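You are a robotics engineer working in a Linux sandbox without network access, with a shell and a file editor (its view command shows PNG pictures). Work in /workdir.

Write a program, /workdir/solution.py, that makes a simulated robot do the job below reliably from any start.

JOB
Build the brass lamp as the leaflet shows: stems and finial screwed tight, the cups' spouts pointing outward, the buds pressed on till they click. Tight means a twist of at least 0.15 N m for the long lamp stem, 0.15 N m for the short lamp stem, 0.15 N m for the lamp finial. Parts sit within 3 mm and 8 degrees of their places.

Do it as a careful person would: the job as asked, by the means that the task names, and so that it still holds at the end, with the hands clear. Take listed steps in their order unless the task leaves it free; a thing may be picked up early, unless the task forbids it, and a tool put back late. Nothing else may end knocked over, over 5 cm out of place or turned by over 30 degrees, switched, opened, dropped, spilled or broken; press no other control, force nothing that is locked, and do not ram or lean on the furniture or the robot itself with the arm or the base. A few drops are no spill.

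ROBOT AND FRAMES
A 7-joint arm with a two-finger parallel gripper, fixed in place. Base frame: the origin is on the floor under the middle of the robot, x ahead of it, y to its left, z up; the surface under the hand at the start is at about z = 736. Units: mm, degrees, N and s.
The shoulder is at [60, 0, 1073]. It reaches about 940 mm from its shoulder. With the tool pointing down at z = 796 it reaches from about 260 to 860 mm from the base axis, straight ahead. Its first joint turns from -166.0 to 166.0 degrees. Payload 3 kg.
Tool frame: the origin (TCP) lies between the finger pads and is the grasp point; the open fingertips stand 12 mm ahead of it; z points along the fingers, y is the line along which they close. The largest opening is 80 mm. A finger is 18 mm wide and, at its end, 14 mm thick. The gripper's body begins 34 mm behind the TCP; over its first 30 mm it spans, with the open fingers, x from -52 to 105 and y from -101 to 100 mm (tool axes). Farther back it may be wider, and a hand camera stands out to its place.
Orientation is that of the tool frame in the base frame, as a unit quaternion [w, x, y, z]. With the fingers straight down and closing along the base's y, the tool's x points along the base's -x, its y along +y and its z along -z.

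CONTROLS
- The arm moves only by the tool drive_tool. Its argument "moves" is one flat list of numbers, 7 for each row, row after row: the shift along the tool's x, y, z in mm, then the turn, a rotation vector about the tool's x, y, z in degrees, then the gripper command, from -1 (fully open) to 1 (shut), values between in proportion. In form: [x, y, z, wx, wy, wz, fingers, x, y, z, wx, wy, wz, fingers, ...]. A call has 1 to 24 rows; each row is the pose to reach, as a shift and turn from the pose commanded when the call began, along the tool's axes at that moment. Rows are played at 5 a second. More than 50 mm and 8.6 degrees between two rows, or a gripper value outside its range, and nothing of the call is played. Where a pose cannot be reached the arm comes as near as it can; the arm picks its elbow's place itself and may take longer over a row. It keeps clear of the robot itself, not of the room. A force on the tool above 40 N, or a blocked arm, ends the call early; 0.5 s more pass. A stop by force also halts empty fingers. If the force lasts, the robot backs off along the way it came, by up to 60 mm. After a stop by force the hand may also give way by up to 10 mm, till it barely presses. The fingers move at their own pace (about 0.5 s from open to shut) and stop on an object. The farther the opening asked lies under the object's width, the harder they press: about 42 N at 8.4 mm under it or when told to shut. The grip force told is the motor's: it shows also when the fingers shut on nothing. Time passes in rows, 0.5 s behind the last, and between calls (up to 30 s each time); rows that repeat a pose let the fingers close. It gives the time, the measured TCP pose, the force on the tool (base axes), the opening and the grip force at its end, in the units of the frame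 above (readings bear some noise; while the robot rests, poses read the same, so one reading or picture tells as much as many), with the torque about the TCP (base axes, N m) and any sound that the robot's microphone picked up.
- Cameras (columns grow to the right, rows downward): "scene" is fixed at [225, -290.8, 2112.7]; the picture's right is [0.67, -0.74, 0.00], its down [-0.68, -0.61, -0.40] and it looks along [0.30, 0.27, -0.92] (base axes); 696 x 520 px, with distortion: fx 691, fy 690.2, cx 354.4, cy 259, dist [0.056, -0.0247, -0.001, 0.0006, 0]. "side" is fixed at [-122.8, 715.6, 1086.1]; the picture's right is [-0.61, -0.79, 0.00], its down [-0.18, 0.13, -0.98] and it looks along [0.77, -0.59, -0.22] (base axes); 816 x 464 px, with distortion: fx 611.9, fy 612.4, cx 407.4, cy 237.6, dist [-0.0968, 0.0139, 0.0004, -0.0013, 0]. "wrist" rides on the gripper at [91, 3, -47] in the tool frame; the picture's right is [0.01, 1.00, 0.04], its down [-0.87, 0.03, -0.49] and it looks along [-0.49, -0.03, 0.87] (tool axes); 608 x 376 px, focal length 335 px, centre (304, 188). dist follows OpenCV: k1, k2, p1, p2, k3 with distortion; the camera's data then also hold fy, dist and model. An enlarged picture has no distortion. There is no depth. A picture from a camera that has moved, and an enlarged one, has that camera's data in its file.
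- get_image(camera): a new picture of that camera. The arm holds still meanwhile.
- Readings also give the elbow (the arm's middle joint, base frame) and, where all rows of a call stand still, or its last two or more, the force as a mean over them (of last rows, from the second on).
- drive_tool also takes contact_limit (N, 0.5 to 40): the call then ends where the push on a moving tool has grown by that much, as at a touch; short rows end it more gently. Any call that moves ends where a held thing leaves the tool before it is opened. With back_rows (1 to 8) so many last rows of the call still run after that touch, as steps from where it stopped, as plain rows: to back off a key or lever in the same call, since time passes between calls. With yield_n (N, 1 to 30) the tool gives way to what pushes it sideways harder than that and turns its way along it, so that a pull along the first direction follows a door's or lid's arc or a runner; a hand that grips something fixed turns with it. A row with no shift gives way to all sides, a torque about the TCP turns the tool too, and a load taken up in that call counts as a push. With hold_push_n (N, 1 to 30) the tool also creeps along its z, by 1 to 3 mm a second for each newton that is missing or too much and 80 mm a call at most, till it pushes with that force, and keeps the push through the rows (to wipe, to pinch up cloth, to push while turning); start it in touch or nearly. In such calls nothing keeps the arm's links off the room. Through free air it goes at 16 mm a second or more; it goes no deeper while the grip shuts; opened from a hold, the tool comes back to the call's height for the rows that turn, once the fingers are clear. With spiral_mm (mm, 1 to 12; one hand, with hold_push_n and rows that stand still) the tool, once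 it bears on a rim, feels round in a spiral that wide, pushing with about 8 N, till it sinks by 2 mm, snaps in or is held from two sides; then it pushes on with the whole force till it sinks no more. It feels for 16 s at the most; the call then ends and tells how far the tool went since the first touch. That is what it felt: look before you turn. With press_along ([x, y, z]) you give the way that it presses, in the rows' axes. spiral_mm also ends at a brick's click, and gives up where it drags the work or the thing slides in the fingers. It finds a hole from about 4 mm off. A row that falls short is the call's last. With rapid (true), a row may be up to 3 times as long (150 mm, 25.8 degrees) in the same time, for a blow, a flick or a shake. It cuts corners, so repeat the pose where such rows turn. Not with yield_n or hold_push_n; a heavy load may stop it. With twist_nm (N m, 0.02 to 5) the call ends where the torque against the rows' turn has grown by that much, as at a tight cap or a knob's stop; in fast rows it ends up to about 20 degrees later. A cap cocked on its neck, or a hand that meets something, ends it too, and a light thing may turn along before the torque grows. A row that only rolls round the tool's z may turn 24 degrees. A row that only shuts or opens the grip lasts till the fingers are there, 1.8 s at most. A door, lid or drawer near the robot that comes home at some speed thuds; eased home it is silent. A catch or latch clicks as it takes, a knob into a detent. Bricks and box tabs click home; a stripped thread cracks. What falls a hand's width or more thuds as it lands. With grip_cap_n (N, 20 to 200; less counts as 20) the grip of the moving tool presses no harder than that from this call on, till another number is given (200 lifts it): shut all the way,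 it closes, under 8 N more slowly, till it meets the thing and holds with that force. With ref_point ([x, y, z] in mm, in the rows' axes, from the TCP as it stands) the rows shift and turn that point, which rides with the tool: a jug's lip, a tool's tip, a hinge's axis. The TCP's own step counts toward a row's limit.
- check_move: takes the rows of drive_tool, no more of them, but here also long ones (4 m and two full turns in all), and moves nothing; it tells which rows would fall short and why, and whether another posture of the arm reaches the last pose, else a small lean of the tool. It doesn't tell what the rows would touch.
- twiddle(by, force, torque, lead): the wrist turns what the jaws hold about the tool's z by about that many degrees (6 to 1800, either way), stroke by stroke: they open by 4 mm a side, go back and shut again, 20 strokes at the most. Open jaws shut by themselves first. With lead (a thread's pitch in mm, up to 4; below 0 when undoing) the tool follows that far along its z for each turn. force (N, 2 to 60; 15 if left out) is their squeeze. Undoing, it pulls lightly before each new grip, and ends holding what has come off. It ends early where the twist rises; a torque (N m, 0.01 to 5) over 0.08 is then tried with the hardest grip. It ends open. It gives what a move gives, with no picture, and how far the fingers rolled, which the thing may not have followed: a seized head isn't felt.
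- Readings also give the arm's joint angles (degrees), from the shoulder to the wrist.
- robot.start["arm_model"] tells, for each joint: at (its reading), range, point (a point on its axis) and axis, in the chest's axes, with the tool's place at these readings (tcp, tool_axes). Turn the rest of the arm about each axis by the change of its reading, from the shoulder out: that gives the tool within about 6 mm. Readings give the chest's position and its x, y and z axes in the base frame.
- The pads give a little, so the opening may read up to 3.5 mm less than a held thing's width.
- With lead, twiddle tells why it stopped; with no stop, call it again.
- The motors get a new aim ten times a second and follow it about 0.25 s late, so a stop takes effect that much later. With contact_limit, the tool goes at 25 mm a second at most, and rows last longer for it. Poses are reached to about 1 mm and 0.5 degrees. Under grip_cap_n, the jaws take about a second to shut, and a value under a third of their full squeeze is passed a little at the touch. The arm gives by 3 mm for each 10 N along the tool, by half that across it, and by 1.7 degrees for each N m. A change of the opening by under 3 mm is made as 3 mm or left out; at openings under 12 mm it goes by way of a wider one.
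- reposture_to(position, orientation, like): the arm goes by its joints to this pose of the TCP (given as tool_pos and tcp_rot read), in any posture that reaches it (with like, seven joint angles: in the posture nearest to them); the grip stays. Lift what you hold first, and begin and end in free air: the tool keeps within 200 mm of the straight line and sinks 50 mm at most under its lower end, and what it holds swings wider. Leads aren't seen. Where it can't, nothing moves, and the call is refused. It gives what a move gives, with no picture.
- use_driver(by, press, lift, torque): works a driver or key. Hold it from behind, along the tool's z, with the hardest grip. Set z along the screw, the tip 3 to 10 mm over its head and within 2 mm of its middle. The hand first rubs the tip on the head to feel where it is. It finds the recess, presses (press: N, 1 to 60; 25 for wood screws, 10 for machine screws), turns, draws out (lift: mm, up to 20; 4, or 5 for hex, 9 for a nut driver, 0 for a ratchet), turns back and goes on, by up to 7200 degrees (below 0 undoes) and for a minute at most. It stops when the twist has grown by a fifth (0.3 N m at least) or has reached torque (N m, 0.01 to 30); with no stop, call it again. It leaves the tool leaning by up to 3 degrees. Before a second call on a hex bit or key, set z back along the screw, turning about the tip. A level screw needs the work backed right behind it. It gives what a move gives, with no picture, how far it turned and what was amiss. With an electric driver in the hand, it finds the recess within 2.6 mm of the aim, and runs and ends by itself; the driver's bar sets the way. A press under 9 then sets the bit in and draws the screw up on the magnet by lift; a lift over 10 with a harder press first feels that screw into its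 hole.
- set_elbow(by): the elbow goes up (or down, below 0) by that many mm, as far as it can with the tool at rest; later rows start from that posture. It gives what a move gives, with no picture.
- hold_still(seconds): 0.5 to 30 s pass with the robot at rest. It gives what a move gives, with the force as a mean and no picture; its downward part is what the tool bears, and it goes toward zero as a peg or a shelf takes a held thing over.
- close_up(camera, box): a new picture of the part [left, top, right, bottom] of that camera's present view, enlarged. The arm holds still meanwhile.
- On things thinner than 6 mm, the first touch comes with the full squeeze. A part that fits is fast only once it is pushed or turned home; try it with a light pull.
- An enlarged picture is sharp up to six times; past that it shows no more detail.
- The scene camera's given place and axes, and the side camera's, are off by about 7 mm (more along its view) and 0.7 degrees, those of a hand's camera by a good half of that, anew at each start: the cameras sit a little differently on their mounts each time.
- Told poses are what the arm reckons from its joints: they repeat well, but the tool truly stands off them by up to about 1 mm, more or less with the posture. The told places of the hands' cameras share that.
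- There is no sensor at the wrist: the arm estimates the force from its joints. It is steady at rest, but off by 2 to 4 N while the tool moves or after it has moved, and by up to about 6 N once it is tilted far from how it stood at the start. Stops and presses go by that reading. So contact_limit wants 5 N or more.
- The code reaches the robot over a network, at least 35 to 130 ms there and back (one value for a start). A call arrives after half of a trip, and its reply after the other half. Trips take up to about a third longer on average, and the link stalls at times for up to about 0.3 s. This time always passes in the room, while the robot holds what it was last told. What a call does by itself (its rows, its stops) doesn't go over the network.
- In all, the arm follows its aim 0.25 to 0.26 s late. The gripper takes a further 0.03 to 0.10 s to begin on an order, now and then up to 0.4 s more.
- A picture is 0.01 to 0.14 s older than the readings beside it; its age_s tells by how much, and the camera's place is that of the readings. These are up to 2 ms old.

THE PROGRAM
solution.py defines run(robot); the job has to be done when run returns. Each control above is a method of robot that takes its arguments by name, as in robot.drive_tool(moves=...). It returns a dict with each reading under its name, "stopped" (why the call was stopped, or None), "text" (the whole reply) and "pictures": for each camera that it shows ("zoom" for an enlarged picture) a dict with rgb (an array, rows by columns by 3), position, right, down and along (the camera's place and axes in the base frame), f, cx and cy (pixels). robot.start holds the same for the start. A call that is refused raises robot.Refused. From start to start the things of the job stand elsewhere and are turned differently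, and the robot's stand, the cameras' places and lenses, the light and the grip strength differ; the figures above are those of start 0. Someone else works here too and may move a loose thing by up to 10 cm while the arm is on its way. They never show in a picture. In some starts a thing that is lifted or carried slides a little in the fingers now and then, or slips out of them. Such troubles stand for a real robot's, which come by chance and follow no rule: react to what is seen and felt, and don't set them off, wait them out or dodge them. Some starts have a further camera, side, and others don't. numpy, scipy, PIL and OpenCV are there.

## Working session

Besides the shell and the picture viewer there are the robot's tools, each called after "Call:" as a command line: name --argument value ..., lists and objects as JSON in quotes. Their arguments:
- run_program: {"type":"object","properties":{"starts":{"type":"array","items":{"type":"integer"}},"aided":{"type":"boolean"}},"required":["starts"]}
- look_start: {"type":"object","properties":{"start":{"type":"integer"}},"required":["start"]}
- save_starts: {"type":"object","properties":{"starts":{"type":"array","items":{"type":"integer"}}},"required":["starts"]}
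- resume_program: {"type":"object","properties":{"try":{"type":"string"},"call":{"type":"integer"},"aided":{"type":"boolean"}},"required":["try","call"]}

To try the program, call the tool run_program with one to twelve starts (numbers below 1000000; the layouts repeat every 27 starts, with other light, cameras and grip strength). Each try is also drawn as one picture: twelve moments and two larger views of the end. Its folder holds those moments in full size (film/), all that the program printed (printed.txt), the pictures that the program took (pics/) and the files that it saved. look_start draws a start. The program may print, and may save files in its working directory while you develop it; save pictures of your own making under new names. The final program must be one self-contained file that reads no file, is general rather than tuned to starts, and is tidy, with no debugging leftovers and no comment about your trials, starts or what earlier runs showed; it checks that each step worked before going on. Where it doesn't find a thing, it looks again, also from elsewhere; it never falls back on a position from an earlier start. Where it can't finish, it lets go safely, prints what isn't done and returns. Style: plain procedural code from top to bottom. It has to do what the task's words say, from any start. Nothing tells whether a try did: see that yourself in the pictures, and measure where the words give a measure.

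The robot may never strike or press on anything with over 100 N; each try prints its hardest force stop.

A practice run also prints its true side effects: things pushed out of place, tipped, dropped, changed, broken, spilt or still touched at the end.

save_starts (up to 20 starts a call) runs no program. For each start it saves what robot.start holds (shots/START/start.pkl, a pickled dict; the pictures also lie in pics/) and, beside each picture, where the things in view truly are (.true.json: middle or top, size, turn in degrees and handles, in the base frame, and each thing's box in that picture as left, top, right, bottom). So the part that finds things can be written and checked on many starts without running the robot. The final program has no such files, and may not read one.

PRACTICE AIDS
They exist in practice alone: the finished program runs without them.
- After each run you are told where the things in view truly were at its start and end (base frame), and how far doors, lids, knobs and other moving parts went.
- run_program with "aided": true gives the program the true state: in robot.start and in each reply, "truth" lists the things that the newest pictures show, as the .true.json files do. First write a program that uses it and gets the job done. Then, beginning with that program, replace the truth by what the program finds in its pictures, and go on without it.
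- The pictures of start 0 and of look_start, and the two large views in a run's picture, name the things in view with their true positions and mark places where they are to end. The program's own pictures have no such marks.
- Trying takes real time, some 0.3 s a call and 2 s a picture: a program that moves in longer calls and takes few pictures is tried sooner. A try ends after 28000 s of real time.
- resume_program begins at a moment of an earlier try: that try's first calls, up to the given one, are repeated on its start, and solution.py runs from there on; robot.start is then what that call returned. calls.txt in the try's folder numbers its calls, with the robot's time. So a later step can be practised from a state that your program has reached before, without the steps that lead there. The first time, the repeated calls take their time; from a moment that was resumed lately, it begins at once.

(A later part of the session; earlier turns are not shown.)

```bash
cd /workdir; cat src/c_*.py
```

```text
# ---------------------------------------------------------------- seeing

def yellowness(rgb):
    """High on brass, about zero on the table and negative on the mats, in light and shade alike."""
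    soft = cv2.GaussianBlur(np.asarray(rgb, np.float32), (0, 0), 0.7)
    return np.log((soft[..., 1] + 4) / (soft[..., 2] + 4))


def make_view(picture):
    """A picture of the hand camera with its place and a `level` that is positive on brass."""
    tone = yellowness(picture["rgb"])
    near = cv2.dilate((tone > 0.42).astype(np.uint8), disc(7))
    far = (1 - near).astype(np.float32)
    ground = cv2.blur(tone * far, (5, 5)) / np.maximum(cv2.blur(far, (5, 5)), 1e-3)
    ground = cv2.dilate(ground[tuple(distance_transform_edt(near, return_distances=False, return_indices=True))], disc(7))
    axes = np.column_stack([picture["right"], picture["down"], picture["along"]])
    view = {"rgb": np.asarray(picture["rgb"], np.uint8),
            "level": tone - np.where(near, ground + 0.25 * (0.85 - ground), 0.42).astype(np.float32),
            "told": (np.array(picture["position"], float), Rotation.from_matrix(axes).as_matrix()),
            "f": picture["f"], "centre": np.array([picture["cx"], picture["cy"]]) - 0.5,
            "held": [in_hand()] if S["held"] else []}
    #D view["tool"] = (S["p"], S["R"])
    place_view(view)
    fingers = silhouette(view, finger_blocks(S["opening"]), S["p"], S["R"])
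    view["hidden"] = view["fingers"] = cv2.dilate(fingers, disc(int(view["f"] / 70)))
    return view


def hide(views, parts):
    """Marks what these parts, the fingers and what they hold cover in the views."""
    for view in views:
        mask = np.zeros_like(view["fingers"])
        for part in parts + view["held"]:
            if shows(view, middle_of(part), -130):
                mask |= silhouette(view, SHAPES[part["kind"]], part["p"], part["R"])
        view["hidden"] = view["fingers"] | cv2.dilate(mask, disc(int(view["f"] / 140) + 1))


def shows(view, point, margin=0.0):
    """Whether a point lies inside a view by a margin in mm."""
    depth = (point - view["eye"]) @ view["axes"][:, 2]
    pixel = project(view, point)
    return depth > 20 and min(*pixel, *(view["level"].shape[::-1] - pixel)) * depth / view["f"] > margin


def place_view(view):
    """Applies the camera's calibration to the place that was told for a view."""
    position, axes = view["told"]
    view["eye"] = position + axes @ S["fix"][:3]
    view["axes"] = axes @ Rotation.from_rotvec(S["fix"][3:]).as_matrix()


def project(view, points):
    d = (points - view["eye"]) @ view["axes"]
    return d[..., :2] / np.maximum(d[..., 2:], 1.0) * view["f"] + view["centre"]


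def rays_of(view, pixels):
    flat = (np.asarray(pixels, float) - view["centre"]) / view["f"]
    return np.concatenate([flat, np.ones_like(flat[..., :1])], -1) @ view["axes"].T


def onto_plane(view, pixels, z):
    """Where the rays through some pixels meet the level plane at height z."""
    rays = rays_of(view, pixels)
    return view["eye"] + rays * (z - view["eye"][2]) / np.minimum(rays[..., 2:], -0.05)


def fill_hull(mask, pixels):
    order = cv2.convexHull(pixels.astype(np.float32), returnPoints=False)[:, 0]
    cv2.fillConvexPoly(mask, np.round(np.clip(pixels[order], -3e4, 3e4) * 16).astype(np.int32), 1, shift=4)
    return order


def silhouette(view, pieces, p, R):
    mask = np.zeros(view["level"].shape, np.uint8)
    for piece in pieces:
        fill_hull(mask, project(view, piece @ R.T + p))
    return mask


def outline(view, pieces, p, R):
    """Points of a shape that lie on its visible outline, their pixels and their outward normals."""
    mask = np.zeros(view["level"].shape, np.uint8)
    spacing = np.clip(1.2 * view["f"] / np.linalg.norm(p - view["eye"]), 1.5, 5)
    points, normals = [], []
    for piece in pieces:
        world = piece @ R.T + p
        pixels = project(view, world)
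        order = fill_hull(mask, pixels)
        order = np.append(order, order[0])
        sides = np.diff(pixels[order], axis=0)
        lengths = np.linalg.norm(sides, axis=1) + 1e-9
        ends = np.cumsum(lengths)
        along = np.arange(spacing / 2, min(ends[-1], 8000), spacing)
        k = np.searchsorted(ends, along)
        back = ((ends[k] - along) / lengths[k])[:, None]
        points.append(world[order[k]] * back + world[order[k + 1]] * (1 - back))
        normals.append(sides[k, ::-1] * [1, -1] / lengths[k, None])
    points, normals = np.vstack(points), np.vstack(normals)
    pixels = project(view, points)
    u, v = np.round(pixels + 2 * normals).astype(int).T
    keep = (u > 3) & (u < mask.shape[1] - 4) & (v > 3) & (v < mask.shape[0] - 4)
    keep[keep] = (mask | view["hidden"])[v[keep], u[keep]] == 0
    return points[keep], pixels[keep], normals[keep]


def outline_errors(view, pieces, p, R, reach):
    """How far (mm) the nearest edge of brass lies outside each outline point; infinite where there is none.

    Also gives how each outline point moves with the shape's pose and with the camera's calibration.
    """
    points, pixels, normals = outline(view, pieces, p, R)
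    if not len(points):
        return np.zeros(0), np.zeros((0, 12))
    d = (points - view["eye"]) @ view["axes"]
    scale = np.maximum(d[:, 2], 20) / view["f"]
    span = np.ceil(reach / scale.mean()) + 1
    steps = np.arange(-span, span + 1)
    probes = (pixels[:, None] + steps[:, None] * normals[:, None]).astype(np.float32)
    level = cv2.remap(view["level"], probes[..., 0], probes[..., 1], cv2.INTER_LINEAR, borderMode=cv2.BORDER_REPLICATE)
    edge = (level[:, :-1] > 0) & (level[:, 1:] <= 0)
    at = np.where(edge, steps[:-1] - 0.5 + level[:, :-1] / np.where(edge, level[:, :-1] - level[:, 1:], 1), np.inf)
    errors = at[np.arange(len(at)), np.abs(at).argmin(1)] * scale
    in_camera = np.column_stack([normals, -(normals * d[:, :2]).sum(1) / np.maximum(d[:, 2], 20)])
    in_base = in_camera @ view["axes"].T
    return errors, np.hstack([in_base, np.cross(points - p, in_base), -in_camera, -np.cross(d, in_camera)])


def fit(pieces, p, R, views, hold, reaches=(6, 4, 3, 2, 1.5, 1.5), calibrate=False):
    """Moves a shape until its outline lies on the brass's edges in all the views.

    `hold` is a 6 x 6 stiffness that ties the shift and the turn to the pose given.
    With `calibrate` the camera's place on the hand is fitted as well.
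    """
    p0, R0 = p, R
    size = 12 if calibrate else 6
    stiffness = np.diag([0] * 6 + [1e-3] * 3 + [100.0] * 3)[:size, :size]
    stiffness[:6, :6] = hold
    for reach in reaches:
        errors, slopes = map(np.concatenate, zip(*[outline_errors(v, pieces, p, R, reach) for v in views]))
        found = np.isfinite(errors)
        if found.sum() < 12:
            break
        errors, slopes = errors[found], slopes[found, :size]
        weighted = slopes.T / (1 + (4 * errors / reach) ** 2) * len(views) / len(errors)
        pull = np.concatenate([p0 - p, Rotation.from_matrix(R0 @ R.T).as_rotvec(), -S["fix"]])[:size]
        change = np.linalg.solve(weighted @ slopes + stiffness, weighted @ errors + stiffness @ pull)
        p, R = p + change[:3], Rotation.from_rotvec(change[3:6]).as_matrix() @ R
        if calibrate:
            S["fix"] = S["fix"] + change[6:]
            for view in views:
                place_view(view)
    return p, R


def agreement(part, views):
    """How well (0 to 1) the visible outline of a part lies on edges of brass."""
    marks = []
    for view in views:
        blur = 0.6 + 0.7 * np.linalg.norm(part["p"] - view["eye"]) / view["f"]
        errors = outline_errors(view, SHAPES[part["kind"]], part["p"], part["R"], 3 * blur)[0]
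        marks += list(np.exp(-0.5 * (errors / blur) ** 2))
    return sum(marks) / max(len(marks), 30)


FREE = np.diag([1e-5, 1e-5, 1e-3, 0.3, 0.3, 0.05])
UPRIGHT = np.diag([1e-5, 1e-5, 1e-5, 1e7, 1e7, 0.05])
RESTING = np.diag([1e-5, 1e-5, 0.05, 1e7, 1e7, 0.05])


def camera_at(p, R):
    """A view without a picture: what the hand camera would take in with the tool at this pose."""
    position, axes = S["mount"]
    view = {"told": (p + R @ position, R @ axes), "f": S["lens"][0], "centre": S["lens"][1]}
    place_view(view)
    return view


def learn_camera(picture):
    axes = np.column_stack([picture["right"], picture["down"], picture["along"]])
    S["mount"] = (S["R"].T @ (picture["position"] - S["p"]), S["R"].T @ Rotation.from_matrix(axes).as_matrix())
    S["lens"] = (picture["f"], np.array([picture["cx"], picture["cy"]]))
    S["frame"] = np.array(np.shape(picture["rgb"])[1::-1], float)
    S["fix"] = np.zeros(6)


def look(points=None, margin=8.0):
    """Takes a picture with the hand camera, enlarged round the given points."""
    if points is not None:
        camera = camera_at(S["p"], S["R"])
        pixels = project(camera, points)
        pad = margin * camera["f"] / np.linalg.norm(points.mean(0) - camera["eye"])
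        low, high = np.clip([pixels.min(0) - pad, pixels.max(0) + pad], 0, S["frame"])
        half = S["frame"] / 2 * max(((high - low) / S["frame"]).max(), 0.2)
        if half[0] < 0.48 * S["frame"][0]:
            middle = np.clip((low + high) / 2, half, S["frame"] - half)
            corners = [int(round(v)) for v in (*(middle - half), *(middle + half))]
            return make_view(S["robot"].close_up(camera="wrist", box=corners)["pictures"]["zoom"])
    return make_view(S["robot"].get_image(camera="wrist")["pictures"]["wrist"])


def aim(target, R, distance):
    """The tool position from which the camera, turned so, looks straight at a point."""
    position, axes = S["mount"]
    return target - R @ (position + distance * axes[:, 2])
```

```bash
cd /workdir; cat src/d_*.py
```

```text
# ---------------------------------------------------------------- finding things

def blueness(rgb):
    soft = cv2.GaussianBlur(np.asarray(rgb, np.float32), (0, 0), 0.8)
    return np.log((soft[..., 2] + 4) / (soft[..., 0] + 4))


def mat_bearings(picture):
    """The directions, right and left, between which the scene camera shows the blue mats."""
    view = {"eye": np.array(picture["position"], float), "f": picture["f"],
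            "axes": np.column_stack([picture["right"], picture["down"], picture["along"]]),
            "centre": np.array([picture["cx"], picture["cy"]])}
    blue = blueness(picture["rgb"])
    mask = cv2.erode((blue > np.median(blue) + 0.5).astype(np.uint8), disc(3))
    points = onto_plane(view, np.argwhere(mask)[:, ::-1], S["table"])
    points = points[(reach_of(points) > 330) & (reach_of(points) < 950)]
    return np.percentile(bearing(points), [2, 98]) if len(points) > 100 else bearing(S["p"]) + np.array([-25, 25])


def from_above(view, image, height):
    """An image of a view, laid on the map as if it showed the level at this height over the table."""
    origin = np.append(S["shoulder"][:2] - GRID / 2 * CELL, S["table"] + height)
    lens = np.array([[view["f"], 0, view["centre"][0]], [0, view["f"], view["centre"][1]], [0, 0, 1]])
    homography = lens @ view["axes"].T @ np.column_stack([[CELL, 0, 0], [0, CELL, 0], origin - view["eye"]])
    return cv2.warpPerspective(image.astype(np.float32), homography, (GRID, GRID),
                               flags=cv2.INTER_LINEAR | cv2.WARP_INVERSE_MAP)


def find_mats(views):
    """Maps the mats, and the pegs that stand on them, as far as the views show them."""
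    seen, blue, marked = np.zeros((3, GRID, GRID), np.float32)
    for view in views:
        bare = 1 - (cv2.dilate((view["level"] > 0).astype(np.uint8), disc(2)) | view["fingers"])
        mat = (blueness(view["rgb"]) > S["mat tone"]).astype(np.uint8)
        weight = from_above(view, bare, MAT_HEIGHT) * from_above(view, bare, 0) * view["axes"][2, 2] ** 4
        seen += weight
        blue += weight * np.minimum(from_above(view, mat, MAT_HEIGHT), from_above(view, mat, 0))
        light = view["rgb"][..., 2]
        contrast = np.abs(cv2.GaussianBlur(light, (0, 0), 1) / (cv2.medianBlur(light, 15) + 0.1) - 1)
        marked += weight * from_above(view, contrast * cv2.erode(mat * bare, disc(3)), MAT_HEIGHT + 3)
    fresh = seen > 0.1
    S["blue"][fresh] = (blue > 0.6 * seen)[fresh]
    S["pegs"][fresh] = (marked > 0.07 * seen + 0.03)[fresh]
    S["floor"] = blank()
    solid = cv2.morphologyEx(S["blue"], cv2.MORPH_OPEN, disc(3))
    for edge in cv2.findContours(solid, cv2.RETR_EXTERNAL, cv2.CHAIN_APPROX_SIMPLE)[0]:
        if cv2.contourArea(edge) * CELL ** 2 > 15000 and np.linalg.norm(edge.mean((0, 1)) - GRID / 2) * CELL < 900:
            cv2.fillConvexPoly(S["floor"], np.round(cv2.boxPoints(cv2.minAreaRect(edge))).astype(np.int32), MAT_HEIGHT)
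    S["off mats"] = distance_to(stamped([np.vstack([cell_places(S["floor"]), points_of(S["lamp"])])]))


def raised_points(views):
    """Points above the table, from features that neighbouring views share."""
    sift = cv2.SIFT_create(contrastThreshold=0.012)
    features = []
    for view in views:
        grey = cv2.normalize(cv2.cvtColor(view["rgb"], cv2.COLOR_RGB2GRAY), None, 0, 255, cv2.NORM_MINMAX)
        keys, codes = sift.detectAndCompute(grey, 1 - cv2.dilate(view["fingers"], disc(6)))
        if len(keys) > 1:
            rays = rays_of(view, np.array([key.pt for key in keys]))
            features.append((view["eye"], unit(rays), codes))
    points = [np.zeros((0, 3))]
    for (eye, rays, codes), (other_eye, other_rays, other_codes) in zip(features, features[1:]):
        matches = cv2.BFMatcher(crossCheck=True).match(codes, other_codes)
        a, b = rays[[m.queryIdx for m in matches]], other_rays[[m.trainIdx for m in matches]]
        across = np.cross(a, b)
        distance = (np.cross(other_eye - eye, b) * across).sum(1) / (across ** 2).sum(1)
        meet = (np.abs(unit(across) @ (other_eye - eye)) < 3) & (distance > 200) & (distance < 1000)
        points.append((eye + a * distance[:, None])[meet])
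    points = np.vstack(points)
    return points[points[:, 2] > S["table"] + 20]


def steep_sheet(points):
    """Which of the points make up the largest unbroken steep plane among them."""
    trios = points[np.random.default_rng(0).integers(len(points), size=(3000, 3))]
    normals = unit(np.cross(trios[:, 1] - trios[:, 0], trios[:, 2] - trios[:, 0]) + 1e-9)
    on_plane = np.abs(normals @ points.T - (normals * trios[:, 0]).sum(1, keepdims=True)) < 8
    members = np.flatnonzero(on_plane[np.argmax(on_plane.sum(1) * (np.abs(normals[:, 2]) < 0.75))])
    gaps = np.linalg.norm(points[members, None] - points[members], axis=2)
    dense = (gaps < 50).sum(1) > 5
    groups = connected_components((gaps < 95) & dense & dense[:, None])[1]
    return members[groups == np.bincount(groups).argmax()]


def find_leaflets(views):
    """Maps the leaflets that lean behind and beside the mats."""
    points = raised_points(views)
    slices = []
    #D S["dbg"] = []
    while len(points) > 40:
        members = steep_sheet(points)
        sheet, points = points[members], np.delete(points, members, 0)
        if len(sheet) < 40:
            break
        middle = sheet.mean(0)
        normal = np.linalg.svd(sheet - middle, full_matrices=False)[2][2]
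        normal *= np.sign(normal @ (S["shoulder"] - middle))
        along = unit(np.cross(UP, normal))
        slope = np.cross(normal, along) / np.cross(normal, along)[2]
        spread = (sheet - middle) @ along
        edge = middle + np.outer([spread.min() - 30, spread.max() + 30], along) + slope * (S["table"] - middle[2])
        behind = edge + 250 * np.cross(UP, along)
        #D S["dbg"].append((len(sheet), round(np.degrees(np.arcsin(normal[2]))), round(np.ptp(spread)), round(sheet[:, 2].max() - S["table"])))
        top = np.percentile(sheet[:, 2], 95) - S["table"]
        if np.ptp(spread) > 120 and top > 120 and 0.15 < normal[2] < 0.75:
            slices += [np.vstack([edge + z * slope + 6 * UP, behind]) for z in np.arange(0, top + 100, 6)]
    S["leaflets"] = stamped(slices)


def resting_turns(kind):
    """Lists of the ways in which a part may rest: one list for each side that it can rest on."""
    sweep, step = {"branch": (72, 6), "bowl": (72, 18), "cup": (360, 30)}.get(kind, (1, 1))
    if kind == "lamp" and len(S["built"]) > STEPS.index("branch"):
        return [[turn("z", yaw) @ S["lamp"]["R"] for yaw in range(-33, 36, 6)]]
    sides = [[turn("z", yaw) for yaw in range(0, sweep, step)]]
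    if kind in THREADED or kind == "bud":
        sides.append([turn("ZY", [yaw, 90]) for yaw in range(0, 360, 15)])
    return sides


def patches(view):
    """Pixel boxes and areas (mm2) of the brass that nothing accounts for, and their places on the table."""
    mask = cv2.morphologyEx((view["level"] > 0) & (1 - view["hidden"]), cv2.MORPH_OPEN, disc(1))
    found = []
    for x, y, w, h, area in cv2.connectedComponentsWithStats(mask)[2][1:]:
        pixel = np.array([x + w / 2, y + h / 2])
        place = onto_plane(view, pixel, S["table"] + 13)
        scale = (place - view["eye"]) @ view["axes"][:, 2] / view["f"]
        size = max(w, h) * scale
        if area > 30 and area * scale ** 2 > 90 and size < 500 and reach_of(place) < 1000:
            if at_cells(S["leaflets"], place) < 25 and at_cells(S["off mats"], place) < S["search"]:
                found.append({"view": view, "pixel": pixel, "place": place, "scale": scale, "size": size,
                              "area": area * scale ** 2, "whole": shows(view, place, 0.4 * size + 2)})
    return found


def guesses(patch, kinds):
    """Parts whose silhouettes resemble a patch of brass, the likeliest first."""
    view = patch["view"]
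    grain = max(0.7, patch["size"] / 70)
    zoom, side = patch["scale"] / grain, int((1.5 * patch["size"] + 24) / grain)
    offset = side / 2 - zoom * patch["pixel"]
    evidence = np.sign(view["level"]) * (1 - view["hidden"])
    evidence = cv2.warpAffine(evidence, np.column_stack([zoom * np.eye(2), offset]), (side, side))
    window = dict(view, f=view["f"] * zoom, centre=zoom * view["centre"] + offset, level=evidence)
    found = []
    for kind in kinds:
        for turns in resting_turns(kind):
            tried = []
            for R in turns:
                part = {"kind": kind, "p": np.zeros(3), "R": R}
                part["p"][2] = S["table"] + at_cells(S["floor"], patch["place"]) - points_of(part)[:, 2].min()
                middle = middle_of(part)
                part["p"] += onto_plane(view, patch["pixel"], middle[2]) - middle
                pixels = project(view, points_of(part))
                part["p"] += middle_of(part) - onto_plane(view, (pixels.min(0) + pixels.max(0)) / 2, middle[2])
                mask = silhouette(window, SHAPES[kind], part["p"], R)
                if not 0.25 < mask.sum() * grain ** 2 / patch["area"] < 2.2:
                    break
                outer = cv2.dilate(mask, disc(3)) - mask
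                inner = mask - cv2.erode(mask, disc(3))
                template = (mask / mask.sum() + inner / max(inner.sum(), 1)) / 4 - outer / max(outer.sum(), 1) / 2
                x, y, w, h = cv2.boundingRect(outer | mask)
                scores = cv2.matchTemplate(evidence, template[y:y + h, x:x + w].astype(np.float32), cv2.TM_CCORR)
                _, score, _, corner = cv2.minMaxLoc(scores)
                middle = middle_of(part)
                part["p"] += onto_plane(window, project(window, middle) + corner - (x, y), middle[2]) - middle
                tried.append(dict(part, score=score))
            tried.sort(key=lambda part: -part["score"])
            found += tried[:1] + [part for part in tried if angle_between(part["R"], tried[0]["R"]) > 100][:1]
    return sorted(found, key=lambda part: -part["score"])


def refit(part, views, reaches=(6, 4, 3, 3, 2, 2, 1.5)):
    """The part as the views show it, level on the table or a mat if that suits them, with its score."""
    pieces = SHAPES[part["kind"]]
    p, R = fit(pieces, part["p"], part["R"], views, FREE, reaches)
    side = 90 * round(tilt_of(R) / 90)
    if side == 90 and part["kind"] != "cup":
        R = turn("ZY", [heading(R[:, 2]), tilt_of(R)])
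    best = dict(part, p=p, R=R)
    best["score"] = agreement(best, views)
    if abs(tilt_of(R) - side) < (25 if part["kind"] == "bud" else 0 if side == 90 else 12):
        level = dict(part, p=p, R=turn("ZY", [heading(R[:, 1]) - 90, side]))
        level["p"] = p + middle_of(best) - middle_of(level)
        height = points_of(level)[:, 2].min() - S["table"]
        level["p"][2] += MAT_HEIGHT * (height > MAT_HEIGHT / 2) - height
        level["p"], level["R"] = fit(pieces, level["p"], level["R"], views, RESTING, (3, 2, 1.5))
        level["score"] = agreement(level, views)
        if level["score"] > best["score"] - (0.06 if side == 90 else 0.15):
            best = level
    return best


def best_views(point, views):
    showing = [view for view in views if shows(view, point, 5)]
    return sorted(showing, key=lambda view: np.linalg.norm(point - view["eye"]) / view["f"])[:5]


def best_spin(part, views, spins):
    """The part, turned about its axis by that one of the angles which suits the views best."""
    return max((dict(part, R=part["R"] @ turn("z", spin)) for spin in spins), key=lambda spun: agreement(spun, views))


def take_stock(views, centre, radius):
    """Brings the list of loose parts up to date round a place. Gives the places of brass that it can't make out."""
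    for part in [part for part in S["parts"] if apart(middle_of(part), centre) < radius]:
        showing = best_views(middle_of(part), views)
        hide(showing, everything_but(part))
        if not covered(part, showing):
            part.update(refit(part, showing))
            if not credible(part):
                #D log("forget", part["kind"], part["p"], f"tilt {tilt_of(part['R']):.0f} score {part['score']:.2f}")
                forget(part)
                S["stale"] = True
    hide(views, everything_but(None))
    waiting = [patch for view in views for patch in patches(view)
               if apart(patch["place"], centre) < radius and confirmed(patch, views)]
    waiting.sort(key=lambda patch: (not patch["whole"], patch["scale"] / patch["size"]))
    puzzles = []
    for patch in waiting:
        showing = best_views(patch["place"], views)
        hide(showing + [patch["view"]], everything_but(None))
        for rest in patches(patch["view"]):
            tries = sum(apart(place, rest["place"]) < 25 for place in puzzles)
            if apart(rest["place"], patch["place"]) > patch["size"] / 2 or tries > 2:
                continue
            part = recognise(rest, showing)
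            if part:
                S["parts"].append(part)
            else:
                puzzles.append(rest["place"])
    return thinned([place for place in puzzles
                    if all(apart(points_of(part), place).min() > 15 for part in everything_but(None))], 50)


def recognise(patch, views):
    """The part that a patch of brass shows, if at least two views bear it out."""
    likely = guesses(patch, sorted(set(STEPS[len(S["built"]):])))
    fitted = [refit(part, views) for part in likely[:5] if part["score"] > max(0.45, likely[0]["score"] - 0.13)]
    fitted = [refit(best_spin(part, views, range(0, 360, 10)), views) if part["kind"] == "cup" else part
              for part in fitted]
    #D log("  recognise", patch["place"].round(), [(p["kind"], round(tilt_of(p["R"])), round(float(p["score"]), 2)) for p in fitted], len(views))
    return max((part for part in fitted if credible(part) and not covered(part, views)),
               key=lambda part: part["score"], default=None)


def credible(part):
    return part["score"] > 0.62 and -4 < points_of(part)[:, 2].min() - S["table"] < MAT_HEIGHT + 8


def confirmed(patch, views):
    """Whether most views of its place show brass there."""
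    votes = []
    for view in best_views(patch["place"], views):
        x, y = project(view, patch["place"]).astype(int)
        r = int((6 + patch["size"] / 4) * view["f"] / np.linalg.norm(patch["place"] - view["eye"]))
        window = np.s_[max(y - r, 0):y + r + 1, max(x - r, 0):x + r + 1]
        if not view["fingers"][y, x]:
            votes.append(((view["level"][window] > 0) & (view["hidden"][window] == 0)).mean() > 0.08)
    return len(votes) > 0 and np.mean(votes) > 0.55


def covered(part, views):
    """Whether fewer than two views show the better half of a part."""
    masks = [silhouette(view, SHAPES[part["kind"]], part["p"], part["R"]) for view in views]
    return sum(2 * int((mask & view["hidden"]).sum()) < mask.sum() for mask, view in zip(masks, views)) < 2


def everything_but(part):
    return [other for other in S["parts"] + [S["lamp"]] if other and other is not part]


def forget(part):
    S["parts"] = [other for other in S["parts"] if other is not part]


def find_lamp(views):
    """Looks for the lamp, as far as it is built, anywhere in the views."""
    hide(views, [])
    large = sorted((patch for view in views for patch in patches(view) if patch["area"] > 7000),
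                   key=lambda patch: (not patch["whole"], patch["scale"]))
    likely = [part for patch in large[:8] for part in guesses(patch, ["lamp"])[:1]]
    best = max(likely, key=lambda part: part["score"], default=None)
    if not best or best["score"] < 0.45:
        return False
    p, R = fit(SHAPES["lamp"], best["p"], best["R"], best_views(best["p"], views), UPRIGHT, (16, 12, 8, 6, 4, 3))
    S["lamp"] = dict(best, p=p, R=R)
    return True


def table_point(azimuth, reach):
    return np.append(S["shoulder"][:2], S["table"]) + reach * toward(azimuth)


def go_and_look(target, pitch, distance, around=0, points=None):
    """Looks at a place from a direction, from farther off where need be. Gives a list of one view or none."""
    R = hand_down(bearing(target) + 180 + around, tilt_of(S["mount"][1]) - pitch)
    for extra in (0, 45, 90):
        p = aim(target, R, distance + extra)
        if arm_fits(p, R)[1][0] and headroom(placed(np.vstack([HAND, *finger_blocks(80, 0)]), p, R), 21) > 25:
            travel(p, R)
            return [look(points, 15)]
    return []


def look_over(targets):
    """Views of some places on the table, the nearest place first."""
    targets, views, last = list(targets), [], S["p"]
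    while targets:
        last = targets.pop(int(np.argmin([np.linalg.norm(target - last) for target in targets])))
        views += go_and_look(last, np.interp(reach_of(last), [400, 590, 750, 900], [5, 20, 33, 50]), 300)
    return views


def lookouts(nearest, farthest):
    """Places, a picture's overlap apart, that lie so far off the mats and what is between them."""
    targets = np.array([table_point(azimuth, reach) for reach in (300, 420, 580, 740, 880)
                        for azimuth in bearing(S["lamp"]["p"]) + np.degrees(np.arange(-4.5, 5) * 160 / reach)])
    off = at_cells(S["off mats"], targets) + 70 * (np.abs(reach_of(targets) - 580) > 200)
    return targets[(off >= nearest) & (off < farthest)]


def overview():
    """Views across the table from the robot's side: a far row and a near row."""
    azimuths = np.linspace(S["bearings"][0] + 10, S["bearings"][1] - 10, 6)
    if abs(bearing(S["p"]) - azimuths[0]) > abs(bearing(S["p"]) - azimuths[-1]):
        azimuths = azimuths[::-1]
    far = [view for azimuth in azimuths for view in go_and_look(table_point(azimuth, 730), 52, 490)]
    return far + [view for azimuth in azimuths[-2:0:-1] for view in go_and_look(table_point(azimuth, 560), 32, 430)]


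def calibrate():
    """Learns the hand camera's true place and the table's height from views all round the foot."""
    lamp, views = S["lamp"], []
    for around, pitch, distance, aside in ((0, 38, 360, 170), (-75, 33, 220, 100), (0, 4, 240, -100), (0, 30, 178, 0),
                                           (80, 15, 230, -100), (160, 30, 178, 0), (80, 35, 240, 100)):
        target = lamp["p"] + aside * toward(bearing(lamp["p"]) + around + 90)
        views += go_and_look(target, pitch, distance, around + bearing(lamp["p"]) - bearing(target), points_of(lamp))
    lamp["p"] = fit(SHAPES["foot"], lamp["p"], lamp["R"], views, UPRIGHT, (12, 10, 8, 6, 4, 3, 2, 1.5, 1.5), True)[0]
    #D log("calibrated", lamp["p"], S["fix"][:3], np.degrees(S["fix"][3:]), np.array([agreement(lamp, [view]) for view in views]))
    if len(views) < 4 or min(agreement(lamp, [view]) for view in views) < 0.5:
        S["fix"] = np.zeros(6)
        raise RuntimeError("the views of the foot disagree")
    S["table"] = lamp["p"][2]
    S["calibrated"] = True


def missing():
    """The kinds of part of which too few are known."""
    known = [part["kind"] for part in S["parts"] + S["built"]]
    return [kind for kind in SEATS if known.count(kind) < STEPS.count(kind)]


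def find_bearings():
    """The first look at the table: finds the foot and the leaflets, and calibrates the camera. Gives its views."""
    views = overview()
    find_leaflets(views)
    if not find_lamp(views):
        S["bearings"] = S["bearings"] + [-8, 8]
        raise RuntimeError("the lamp's foot isn't to be seen")
    draw_map()
    calibrate()
    for view in views:
        place_view(view)
    find_leaflets(views)
    tones = np.concatenate([blueness(view["rgb"])[(view["level"] < 0) & (view["fingers"] == 0)] for view in views[-4:]])
    S["mat tone"] = np.percentile(tones, [35, 95]).mean()
    find_mats(views)
    return views


def survey():
    """Finds the mats and the loose parts, looking farther and closer while any is missing."""
    S["jaws"], S["search"] = 80, 170
    draw_map()
    views = [] if S["calibrated"] else find_bearings()
    views += look_over(lookouts(0, 70))
    find_mats(views)
    settle_stock(views)
    if missing():
        S["search"] = 400
        settle_stock(views + look_over(lookouts(70, 260)) + overview())
    things = [cell_places(S["floor"]), S["shoulder"] + ring(150, 0)] + [part["p"] for part in S["parts"]]
    S["unseen"] = distance_to(stamped([np.vstack(things)])) > 150
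    S["stale"] = False
    #D log("STOCK", missing(), *[f"\n   {p['kind']} {p['p']} r={reach_of(p['p']):.0f} tilt={tilt_of(p['R']):.0f} {p['score']:.2f}" for p in S["parts"]])


def settle_stock(views):
    """Takes stock of the whole table, and has a closer look at what stays unclear."""
    puzzles = take_stock(views, S["shoulder"], np.inf)
    #D log("puzzles", puzzles)
    for place in sorted(puzzles, key=lambda place: at_cells(S["off mats"], place))[:6]:
        if missing():
            draw_map()
            pitch = np.interp(reach_of(place), [400, 750, 900], [15, 33, 50])
            closer = [view for around in (-35, 0, 35) for view in go_and_look(place, pitch + abs(around) / 4, 230, around)]
            take_stock(closer, place, 70)
```

```bash
cd /workdir; cat src/e_*.py
```

```text
# ---------------------------------------------------------------- planning

# On an upright part: the height of the fingertips, and the part's width between the pads.
UPRIGHT_GRIPS = {"dish": (7, 22), "long stem": (50, 25.7), "branch": (10, 24.2), "short stem": (29.5, 23.9),
                 "cup": (3, 39.9), "bud": (5.5, 14.8), "bowl": (8.5, 22), "finial": (15, 26.6)}
# On a lying part: places along its axis, the best first, each with the width there.
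LYING_GRIPS = {"long stem": ((29, 29.6), (57.6, 25.7)), "short stem": ((27, 23.6), (43, 23.9)),
               "finial": ((26.4, 26.6),), "bud": ((11.5, 14.8),)}
# How crooked a part may be let go of and still rock upright.
CROOKED = {"long stem": 12, "short stem": 15, "finial": 17, "bud": 20}
BACK = 110


def grip_pose(origin, frame, yaw, lean):
    """The tool pose with the pads over a frame's origin and the fingertips' lowest edge level with it."""
    a = np.radians(lean)
    anchor = np.array([-9 * np.sin(2 * a), 0, 12])
    R = frame @ hand_down(yaw, lean)
    return origin + frame[:, 2] * (9 - abs(anchor[0])) * abs(np.sin(a)) - R @ anchor, R


def upright_grasps(part):
    """Grasps from above. `regrasps` tells how often the part has to be set down before it can be mounted."""
    kind, grasps = part["kind"], []
    height, width = UPRIGHT_GRIPS[kind]
    frame = part["R"] if kind == "cup" else part["R"] @ turn("z", -heading(part["R"][:, 0]))
    for yaw, lean, higher in product(range(0, 360, 12), (0, 20, -20, 30, -30, 44), (0, 3, 6.5)):
        if (higher and kind in ("dish", "bowl")) or (kind == "branch" and not 0 <= lean <= 30):
            continue
        if kind == "cup" and abs(wrap(yaw, 180)) > 36:
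            continue
        p, R = grip_pose(part["p"] + (height + higher) * frame[:, 2], frame, yaw, lean)
        ready = 0 <= lean <= 30 * (kind in FLAT) and tilt_of(frame) < 6 and (higher < 6 or kind == "cup")
        if ready and kind == "cup":
            ready = len(S["built"]) < STEPS.index("cup") or bool(mountings(moved(part, -R.T @ p, R.T)))
        if kind != "bud" or higher < 6:
            grasps.append({"p": p, "R": R, "width": width, "regrasps": int(not ready),
                           "cost": abs(lean) / 2 + 6 * higher + (kind == "cup") * abs(wrap(yaw, 180)) / 2})
    return grasps


def standing_lean(held):
    """The hand's lean at which a held part's axis points up."""
    return np.degrees(np.arctan2(held["R"][0, 2], -held["R"][2, 2]))


def standing_stances(held):
    """The hand's turns that stand a held part on the bare table, each with how crooked that leaves it."""
    needed = standing_lean(held)
    if abs(needed) > 75 or abs(held["R"][1, 2]) > 0.2:
        return []
    points, fingers, stances = points_of(held), np.vstack(finger_blocks(20)), []
    for crooked in np.linspace(0, CROOKED.get(held["kind"], 20), 9):
        lean = needed - np.sign(needed) * crooked
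        R = hand_down(0, lean)
        if -38 < lean < 54 and min((HAND @ R[2]).min() - 6.5, (fingers @ R[2]).min() - 1.2) > (points @ R[2]).min():
            stances.append((R, crooked))
    return stances[:2]


def lying_grasps(part):
    """Grasps of a lying part. With the fingers leaning toward its base, one turn of the hand stands it up."""
    kind, axis, grasps = part["kind"], part["R"][:, 2], []
    level = turn("ZY", [heading(axis) + 180, 90 - tilt_of(part["R"])])
    stances = [(0, lean) for lean in (48, 43, 30, 15, 0, -15, -28)]
    stances += [(180, lean) for lean in (-32, -28, -15, 0, 15, 30, 44)]
    for rank, (along, width) in enumerate(LYING_GRIPS[kind]):
        depths = (5.5, 4, 2.5) if kind == "bud" else (9, 6, 3.5, 2)
        for (yaw, lean), roll, depth in product(stances, (0, 10, -10, 18, -18), depths):
            frame = level @ turn("x", roll)
            p, R = grip_pose(part["p"] + along * axis - depth * frame[:, 2], frame, yaw, lean)
            stands = standing_stances(moved(part, -R.T @ p, R.T)) if depth > 3 else []
            grasps.append({"p": p, "R": R, "width": width, "regrasps": 1 if stands else 2,
                           "cost": (stands[0][1] if stands else abs(lean) / 2) + abs(roll) + 100 / depth + 40 * rank})
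    if kind in ("bud", "finial"):
        length = 2 * np.linalg.norm(middle_of(part) - part["p"])
        yaws = range(15, 360, 15) if kind == "bud" else (90, 270)
        for yaw, lean in product(yaws, (0, 20, 32, 44)):
            p, R = grip_pose(middle_of(part) - 5.5 * UP, turn("z", heading(axis)), yaw, lean)
            grasps.append({"p": p, "R": R, "width": length + 1, "regrasps": 2,
                           "cost": 60 + abs(lean) / 2 + abs(wrap(yaw, 180)) / 3})
    return grasps


def way_out(p, R):
    """Where the tool waits before it takes a part at a pose, and where it carries it to first."""
    return p + 15 * UP - BACK * R[..., 2]


def rated(options):
    """Those of the tool poses where hand and arm have room, the cheapest first, each with its jaws' opening."""
    fitting = []
    for width in {option["width"] for option in options}:
        left = [option for option in options if option["width"] == width]
        for spare, gap, cost in ((12, 6, 0), (12, 3, 10), (7, 3, 20), (7, 1.5, 45)):
            if left:
                P, R = (np.array([option[key] for option in left]) for key in ("p", "R"))
                fits = hand_fits(P, R, skin(finger_blocks(width + spare, width), 4), gap, beneath=True)
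                fitting += [dict(option, jaws=width + spare, cost=option["cost"] + cost)
                            for option in compress(left, fits)]
                left = list(compress(left, ~fits))
    if not fitting:
        return []
    P, R = (np.array([option[key] for option in fitting]) for key in ("p", "R"))
    q, fits = arm_fits(P, R)
    fits &= arm_fits(way_out(P, R), R)[1]
    for share in (0.2, 0.4, 0.6, 0.8, 1):
        fits &= hand_fits(P + share * (way_out(P, R) - P), R, skin(finger_blocks(30), 10), 3, beneath=share < 1)
    costs = np.maximum(np.abs(q[:, 6] + 45) - 100, 0) / 3 + np.abs(q[:, 4]) / 8 + angle_between(R, S["R"]) / 15
    for p, failed in S["failed"]:
        costs += 70 * ((np.linalg.norm(P - p, axis=1) < 15) & (angle_between(R, failed) < 30))
    fitting = [dict(option, cost=option["cost"] + cost) for option, cost in zip(fitting, costs)]
    return sorted(compress(fitting, fits), key=lambda option: option["cost"])


def best_grasp(part, most_regrasps=2, like=None):
    """The best grasp that the present map allows, or None. One that is turned like a former plan is preferred."""
    grasps = lying_grasps(part) if tilt_of(part["R"]) > 50 and part["kind"] in LYING_GRIPS else upright_grasps(part)
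    for grasp in grasps:
        grasp["cost"] += 100 * grasp["regrasps"] - 40 * bool(like and angle_between(like["R"], grasp["R"]) < 8)
    found = []
    for regrasps in range(most_regrasps + 1):
        if not found or found[0]["cost"] > 100 * regrasps:
            found += rated([grasp for grasp in grasps if grasp["regrasps"] == regrasps])[:1]
    return min(found, key=lambda grasp: grasp["cost"], default=None)


def plan_grasp(part, finished=False, like=None):
    draw_map(part, finished)
    return best_grasp(part, like=like)


def free_spots(radius):
    """Level places on or near the mats with room for a part of this radius, the best first."""
    spots = np.array([table_point(azimuth, reach) for reach in range(370, 720, 15)
                      for azimuth in bearing(S["lamp"]["p"]) + np.arange(-70, 70, 1.5)])
    room = at_cells(distance_to(S["map"][0][0] > S["floor"]), spots) - radius
    level = at_cells(distance_to(cv2.morphologyEx(S["floor"], cv2.MORPH_GRADIENT, disc(1))), spots)
    off_lamp, off_mats = apart(spots, S["lamp"]["p"]), at_cells(S["off mats"], spots)
    costs = (np.abs(reach_of(spots) - 520) / 5 + apart(spots, S["p"]) / 20
             - np.minimum(room, 100) - np.minimum(level, 50) - np.minimum(off_lamp, 240) / 2)
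    allowed = (room > 20) & (level > min(radius + 8, 50)) & (off_lamp > 200) & (off_mats < np.where(off_lamp < 330, 130, 50))
    spots[:, 2] += at_cells(S["floor"], spots)
    return thinned(spots[allowed][np.argsort(costs[allowed])], 50)[:14]


def plan_set_down():
    """A tool pose that leaves the held part, upright if possible, where it can be taken again to better effect.

    With no room anywhere, the part goes back to where it was.
    """
    held = S["held"]
    draw_map(finished=True)
    stances = [(R, 0, 0, 4 * crooked) for R, crooked in standing_stances(held)]
    stances += [(held["taken"][1], drop, 1, 300 + 20 * drop) for drop in (0, 3, 8)]
    options = []
    for stance, drop, regrasps, cost in stances:
        part = moved(held, np.zeros(3), stance)
        base = np.append((middle_of(part) if regrasps else part["p"])[:2], points_of(part)[:, 2].min() - drop)
        for rank, spot in enumerate(free_spots(apart(points_of(part), base).max())):
            for spin in turn("z", np.arange(0, 360, 20)[:, None]):
                options.append({"p": spot - spin @ base, "R": spin @ stance, "width": S["opening"] + 2, "spot": spot,
                                "regrasps": regrasps, "cost": cost + 3 * rank})
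    options = rated(options)
    for option in options[:60]:
        if best_grasp(as_left(option), option["regrasps"]):
            return option
    p, R = held["taken"]
    part = moved(held, p, R)
    spot = np.append(middle_of(part)[:2], points_of(part)[:, 2].min())
    return options[0] if options else {"p": p, "R": R, "spot": spot, "jaws": S["opening"] + 9}


def as_left(option):
    """The held part as it will rest once it is set down."""
    part = moved(S["held"], option["p"], option["R"])
    if tilt_of(part["R"]) < 30:
        part.update(p=np.append(part["p"][:2], option["spot"][2]), R=turn("z", heading(part["R"][:, 0])))
    else:
        middle = middle_of(part)
        part["R"] = turn("ZY", [heading(part["R"][:, 2]), 90])
        part["p"] += middle - middle_of(part)
        part["p"][2] += option["spot"][2] - points_of(part)[:, 2].min()
    return part


def free_places(kind):
    """Where a part of this kind may still go, in the lamp's frame. The bowl's corners lie between the arms."""
    seat = SEATS[kind][0] * UP
    if kind not in ("cup", "bud"):
        return [{"kind": kind, "p": seat, "R": turn("z", 36 * (kind == "bowl"))}]
    places = [{"kind": kind, "p": seat + PIN_CIRCLE * toward(72 * k), "R": turn("z", 72 * k)} for k in range(5)]
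    return [place for place in places if not any(np.allclose(place["p"], part["p"]) for part in S["built"])]


def mount_pose(place, held):
    """The tool pose that has a held part at its place on the lamp."""
    target = on_lamp(place)
    R = hand_down(0, standing_lean(held) if held["kind"] in FLAT else 0)
    R = turn("z", heading(target["R"][:, 0]) - heading(R @ held["R"][:, 0])) @ R
    return target["p"] - R @ held["p"], R


def mountings(held):
    """The places, each turned as it may be, to which the arm can bring a held part, the easiest first.

    At the branch's arms the camera has to be on the outside, away from the stem.
    """
    kind, options = held["kind"], []
    for place, spin in product(free_places(kind), range(0, 360, PERIODS.get(kind, 12))):
        spun = dict(place, R=turn("z", spin) @ place["R"])
        p, R = mount_pose(spun, held)
        inward = abs(wrap(heading(R[:, 0]) - heading(on_lamp(place)["R"][:, 0]))) * (kind in ("cup", "bud"))
        if inward < 42:
            options.append((spun, p, R, inward))
    if not options:
        return []
    places, P, R, inward = zip(*options)
    q, reached = arm_fits(P, R)
    return [places[k] for k in np.argsort(np.abs(q[:, 6]) / 4 + inward) if reached[k]]


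def choose_part():
    """The part to take next, and its grasp.

    While the lamp is still low, the parts that it would shut in come first.
    If no part of the kind that is due can be taken, one of its neighbours has to make room.
    """
    kind = STEPS[len(S["built"])]
    if kind == "long stem":
        for part in sorted(S["parts"], key=lambda part: apart(middle_of(part), S["lamp"]["p"])):
            if part["kind"] != kind and "taken" not in part and apart(middle_of(part), S["lamp"]["p"]) < 260:
                now, later = plan_grasp(part), plan_grasp(part, finished=True)
                if now and (not later or later["cost"] > now["cost"] + 60):
                    return part, now
    due = [part for part in S["parts"] if part["kind"] == kind]
    if not due:
        raise RuntimeError(f"no {kind} is to be found")
    plans = [(part, grasp) for part in due if (grasp := plan_grasp(part))]
    if plans:
        return min(plans, key=lambda plan: plan[1]["cost"])
    for part in sorted(S["parts"], key=lambda part: apart(points_of(part), middle_of(due[0])).min()):
        if apart(points_of(part), middle_of(due[0])).min() < 100 and (grasp := plan_grasp(part)):
            return part, grasp
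    raise RuntimeError(f"the hand can't get at the {kind}")
```

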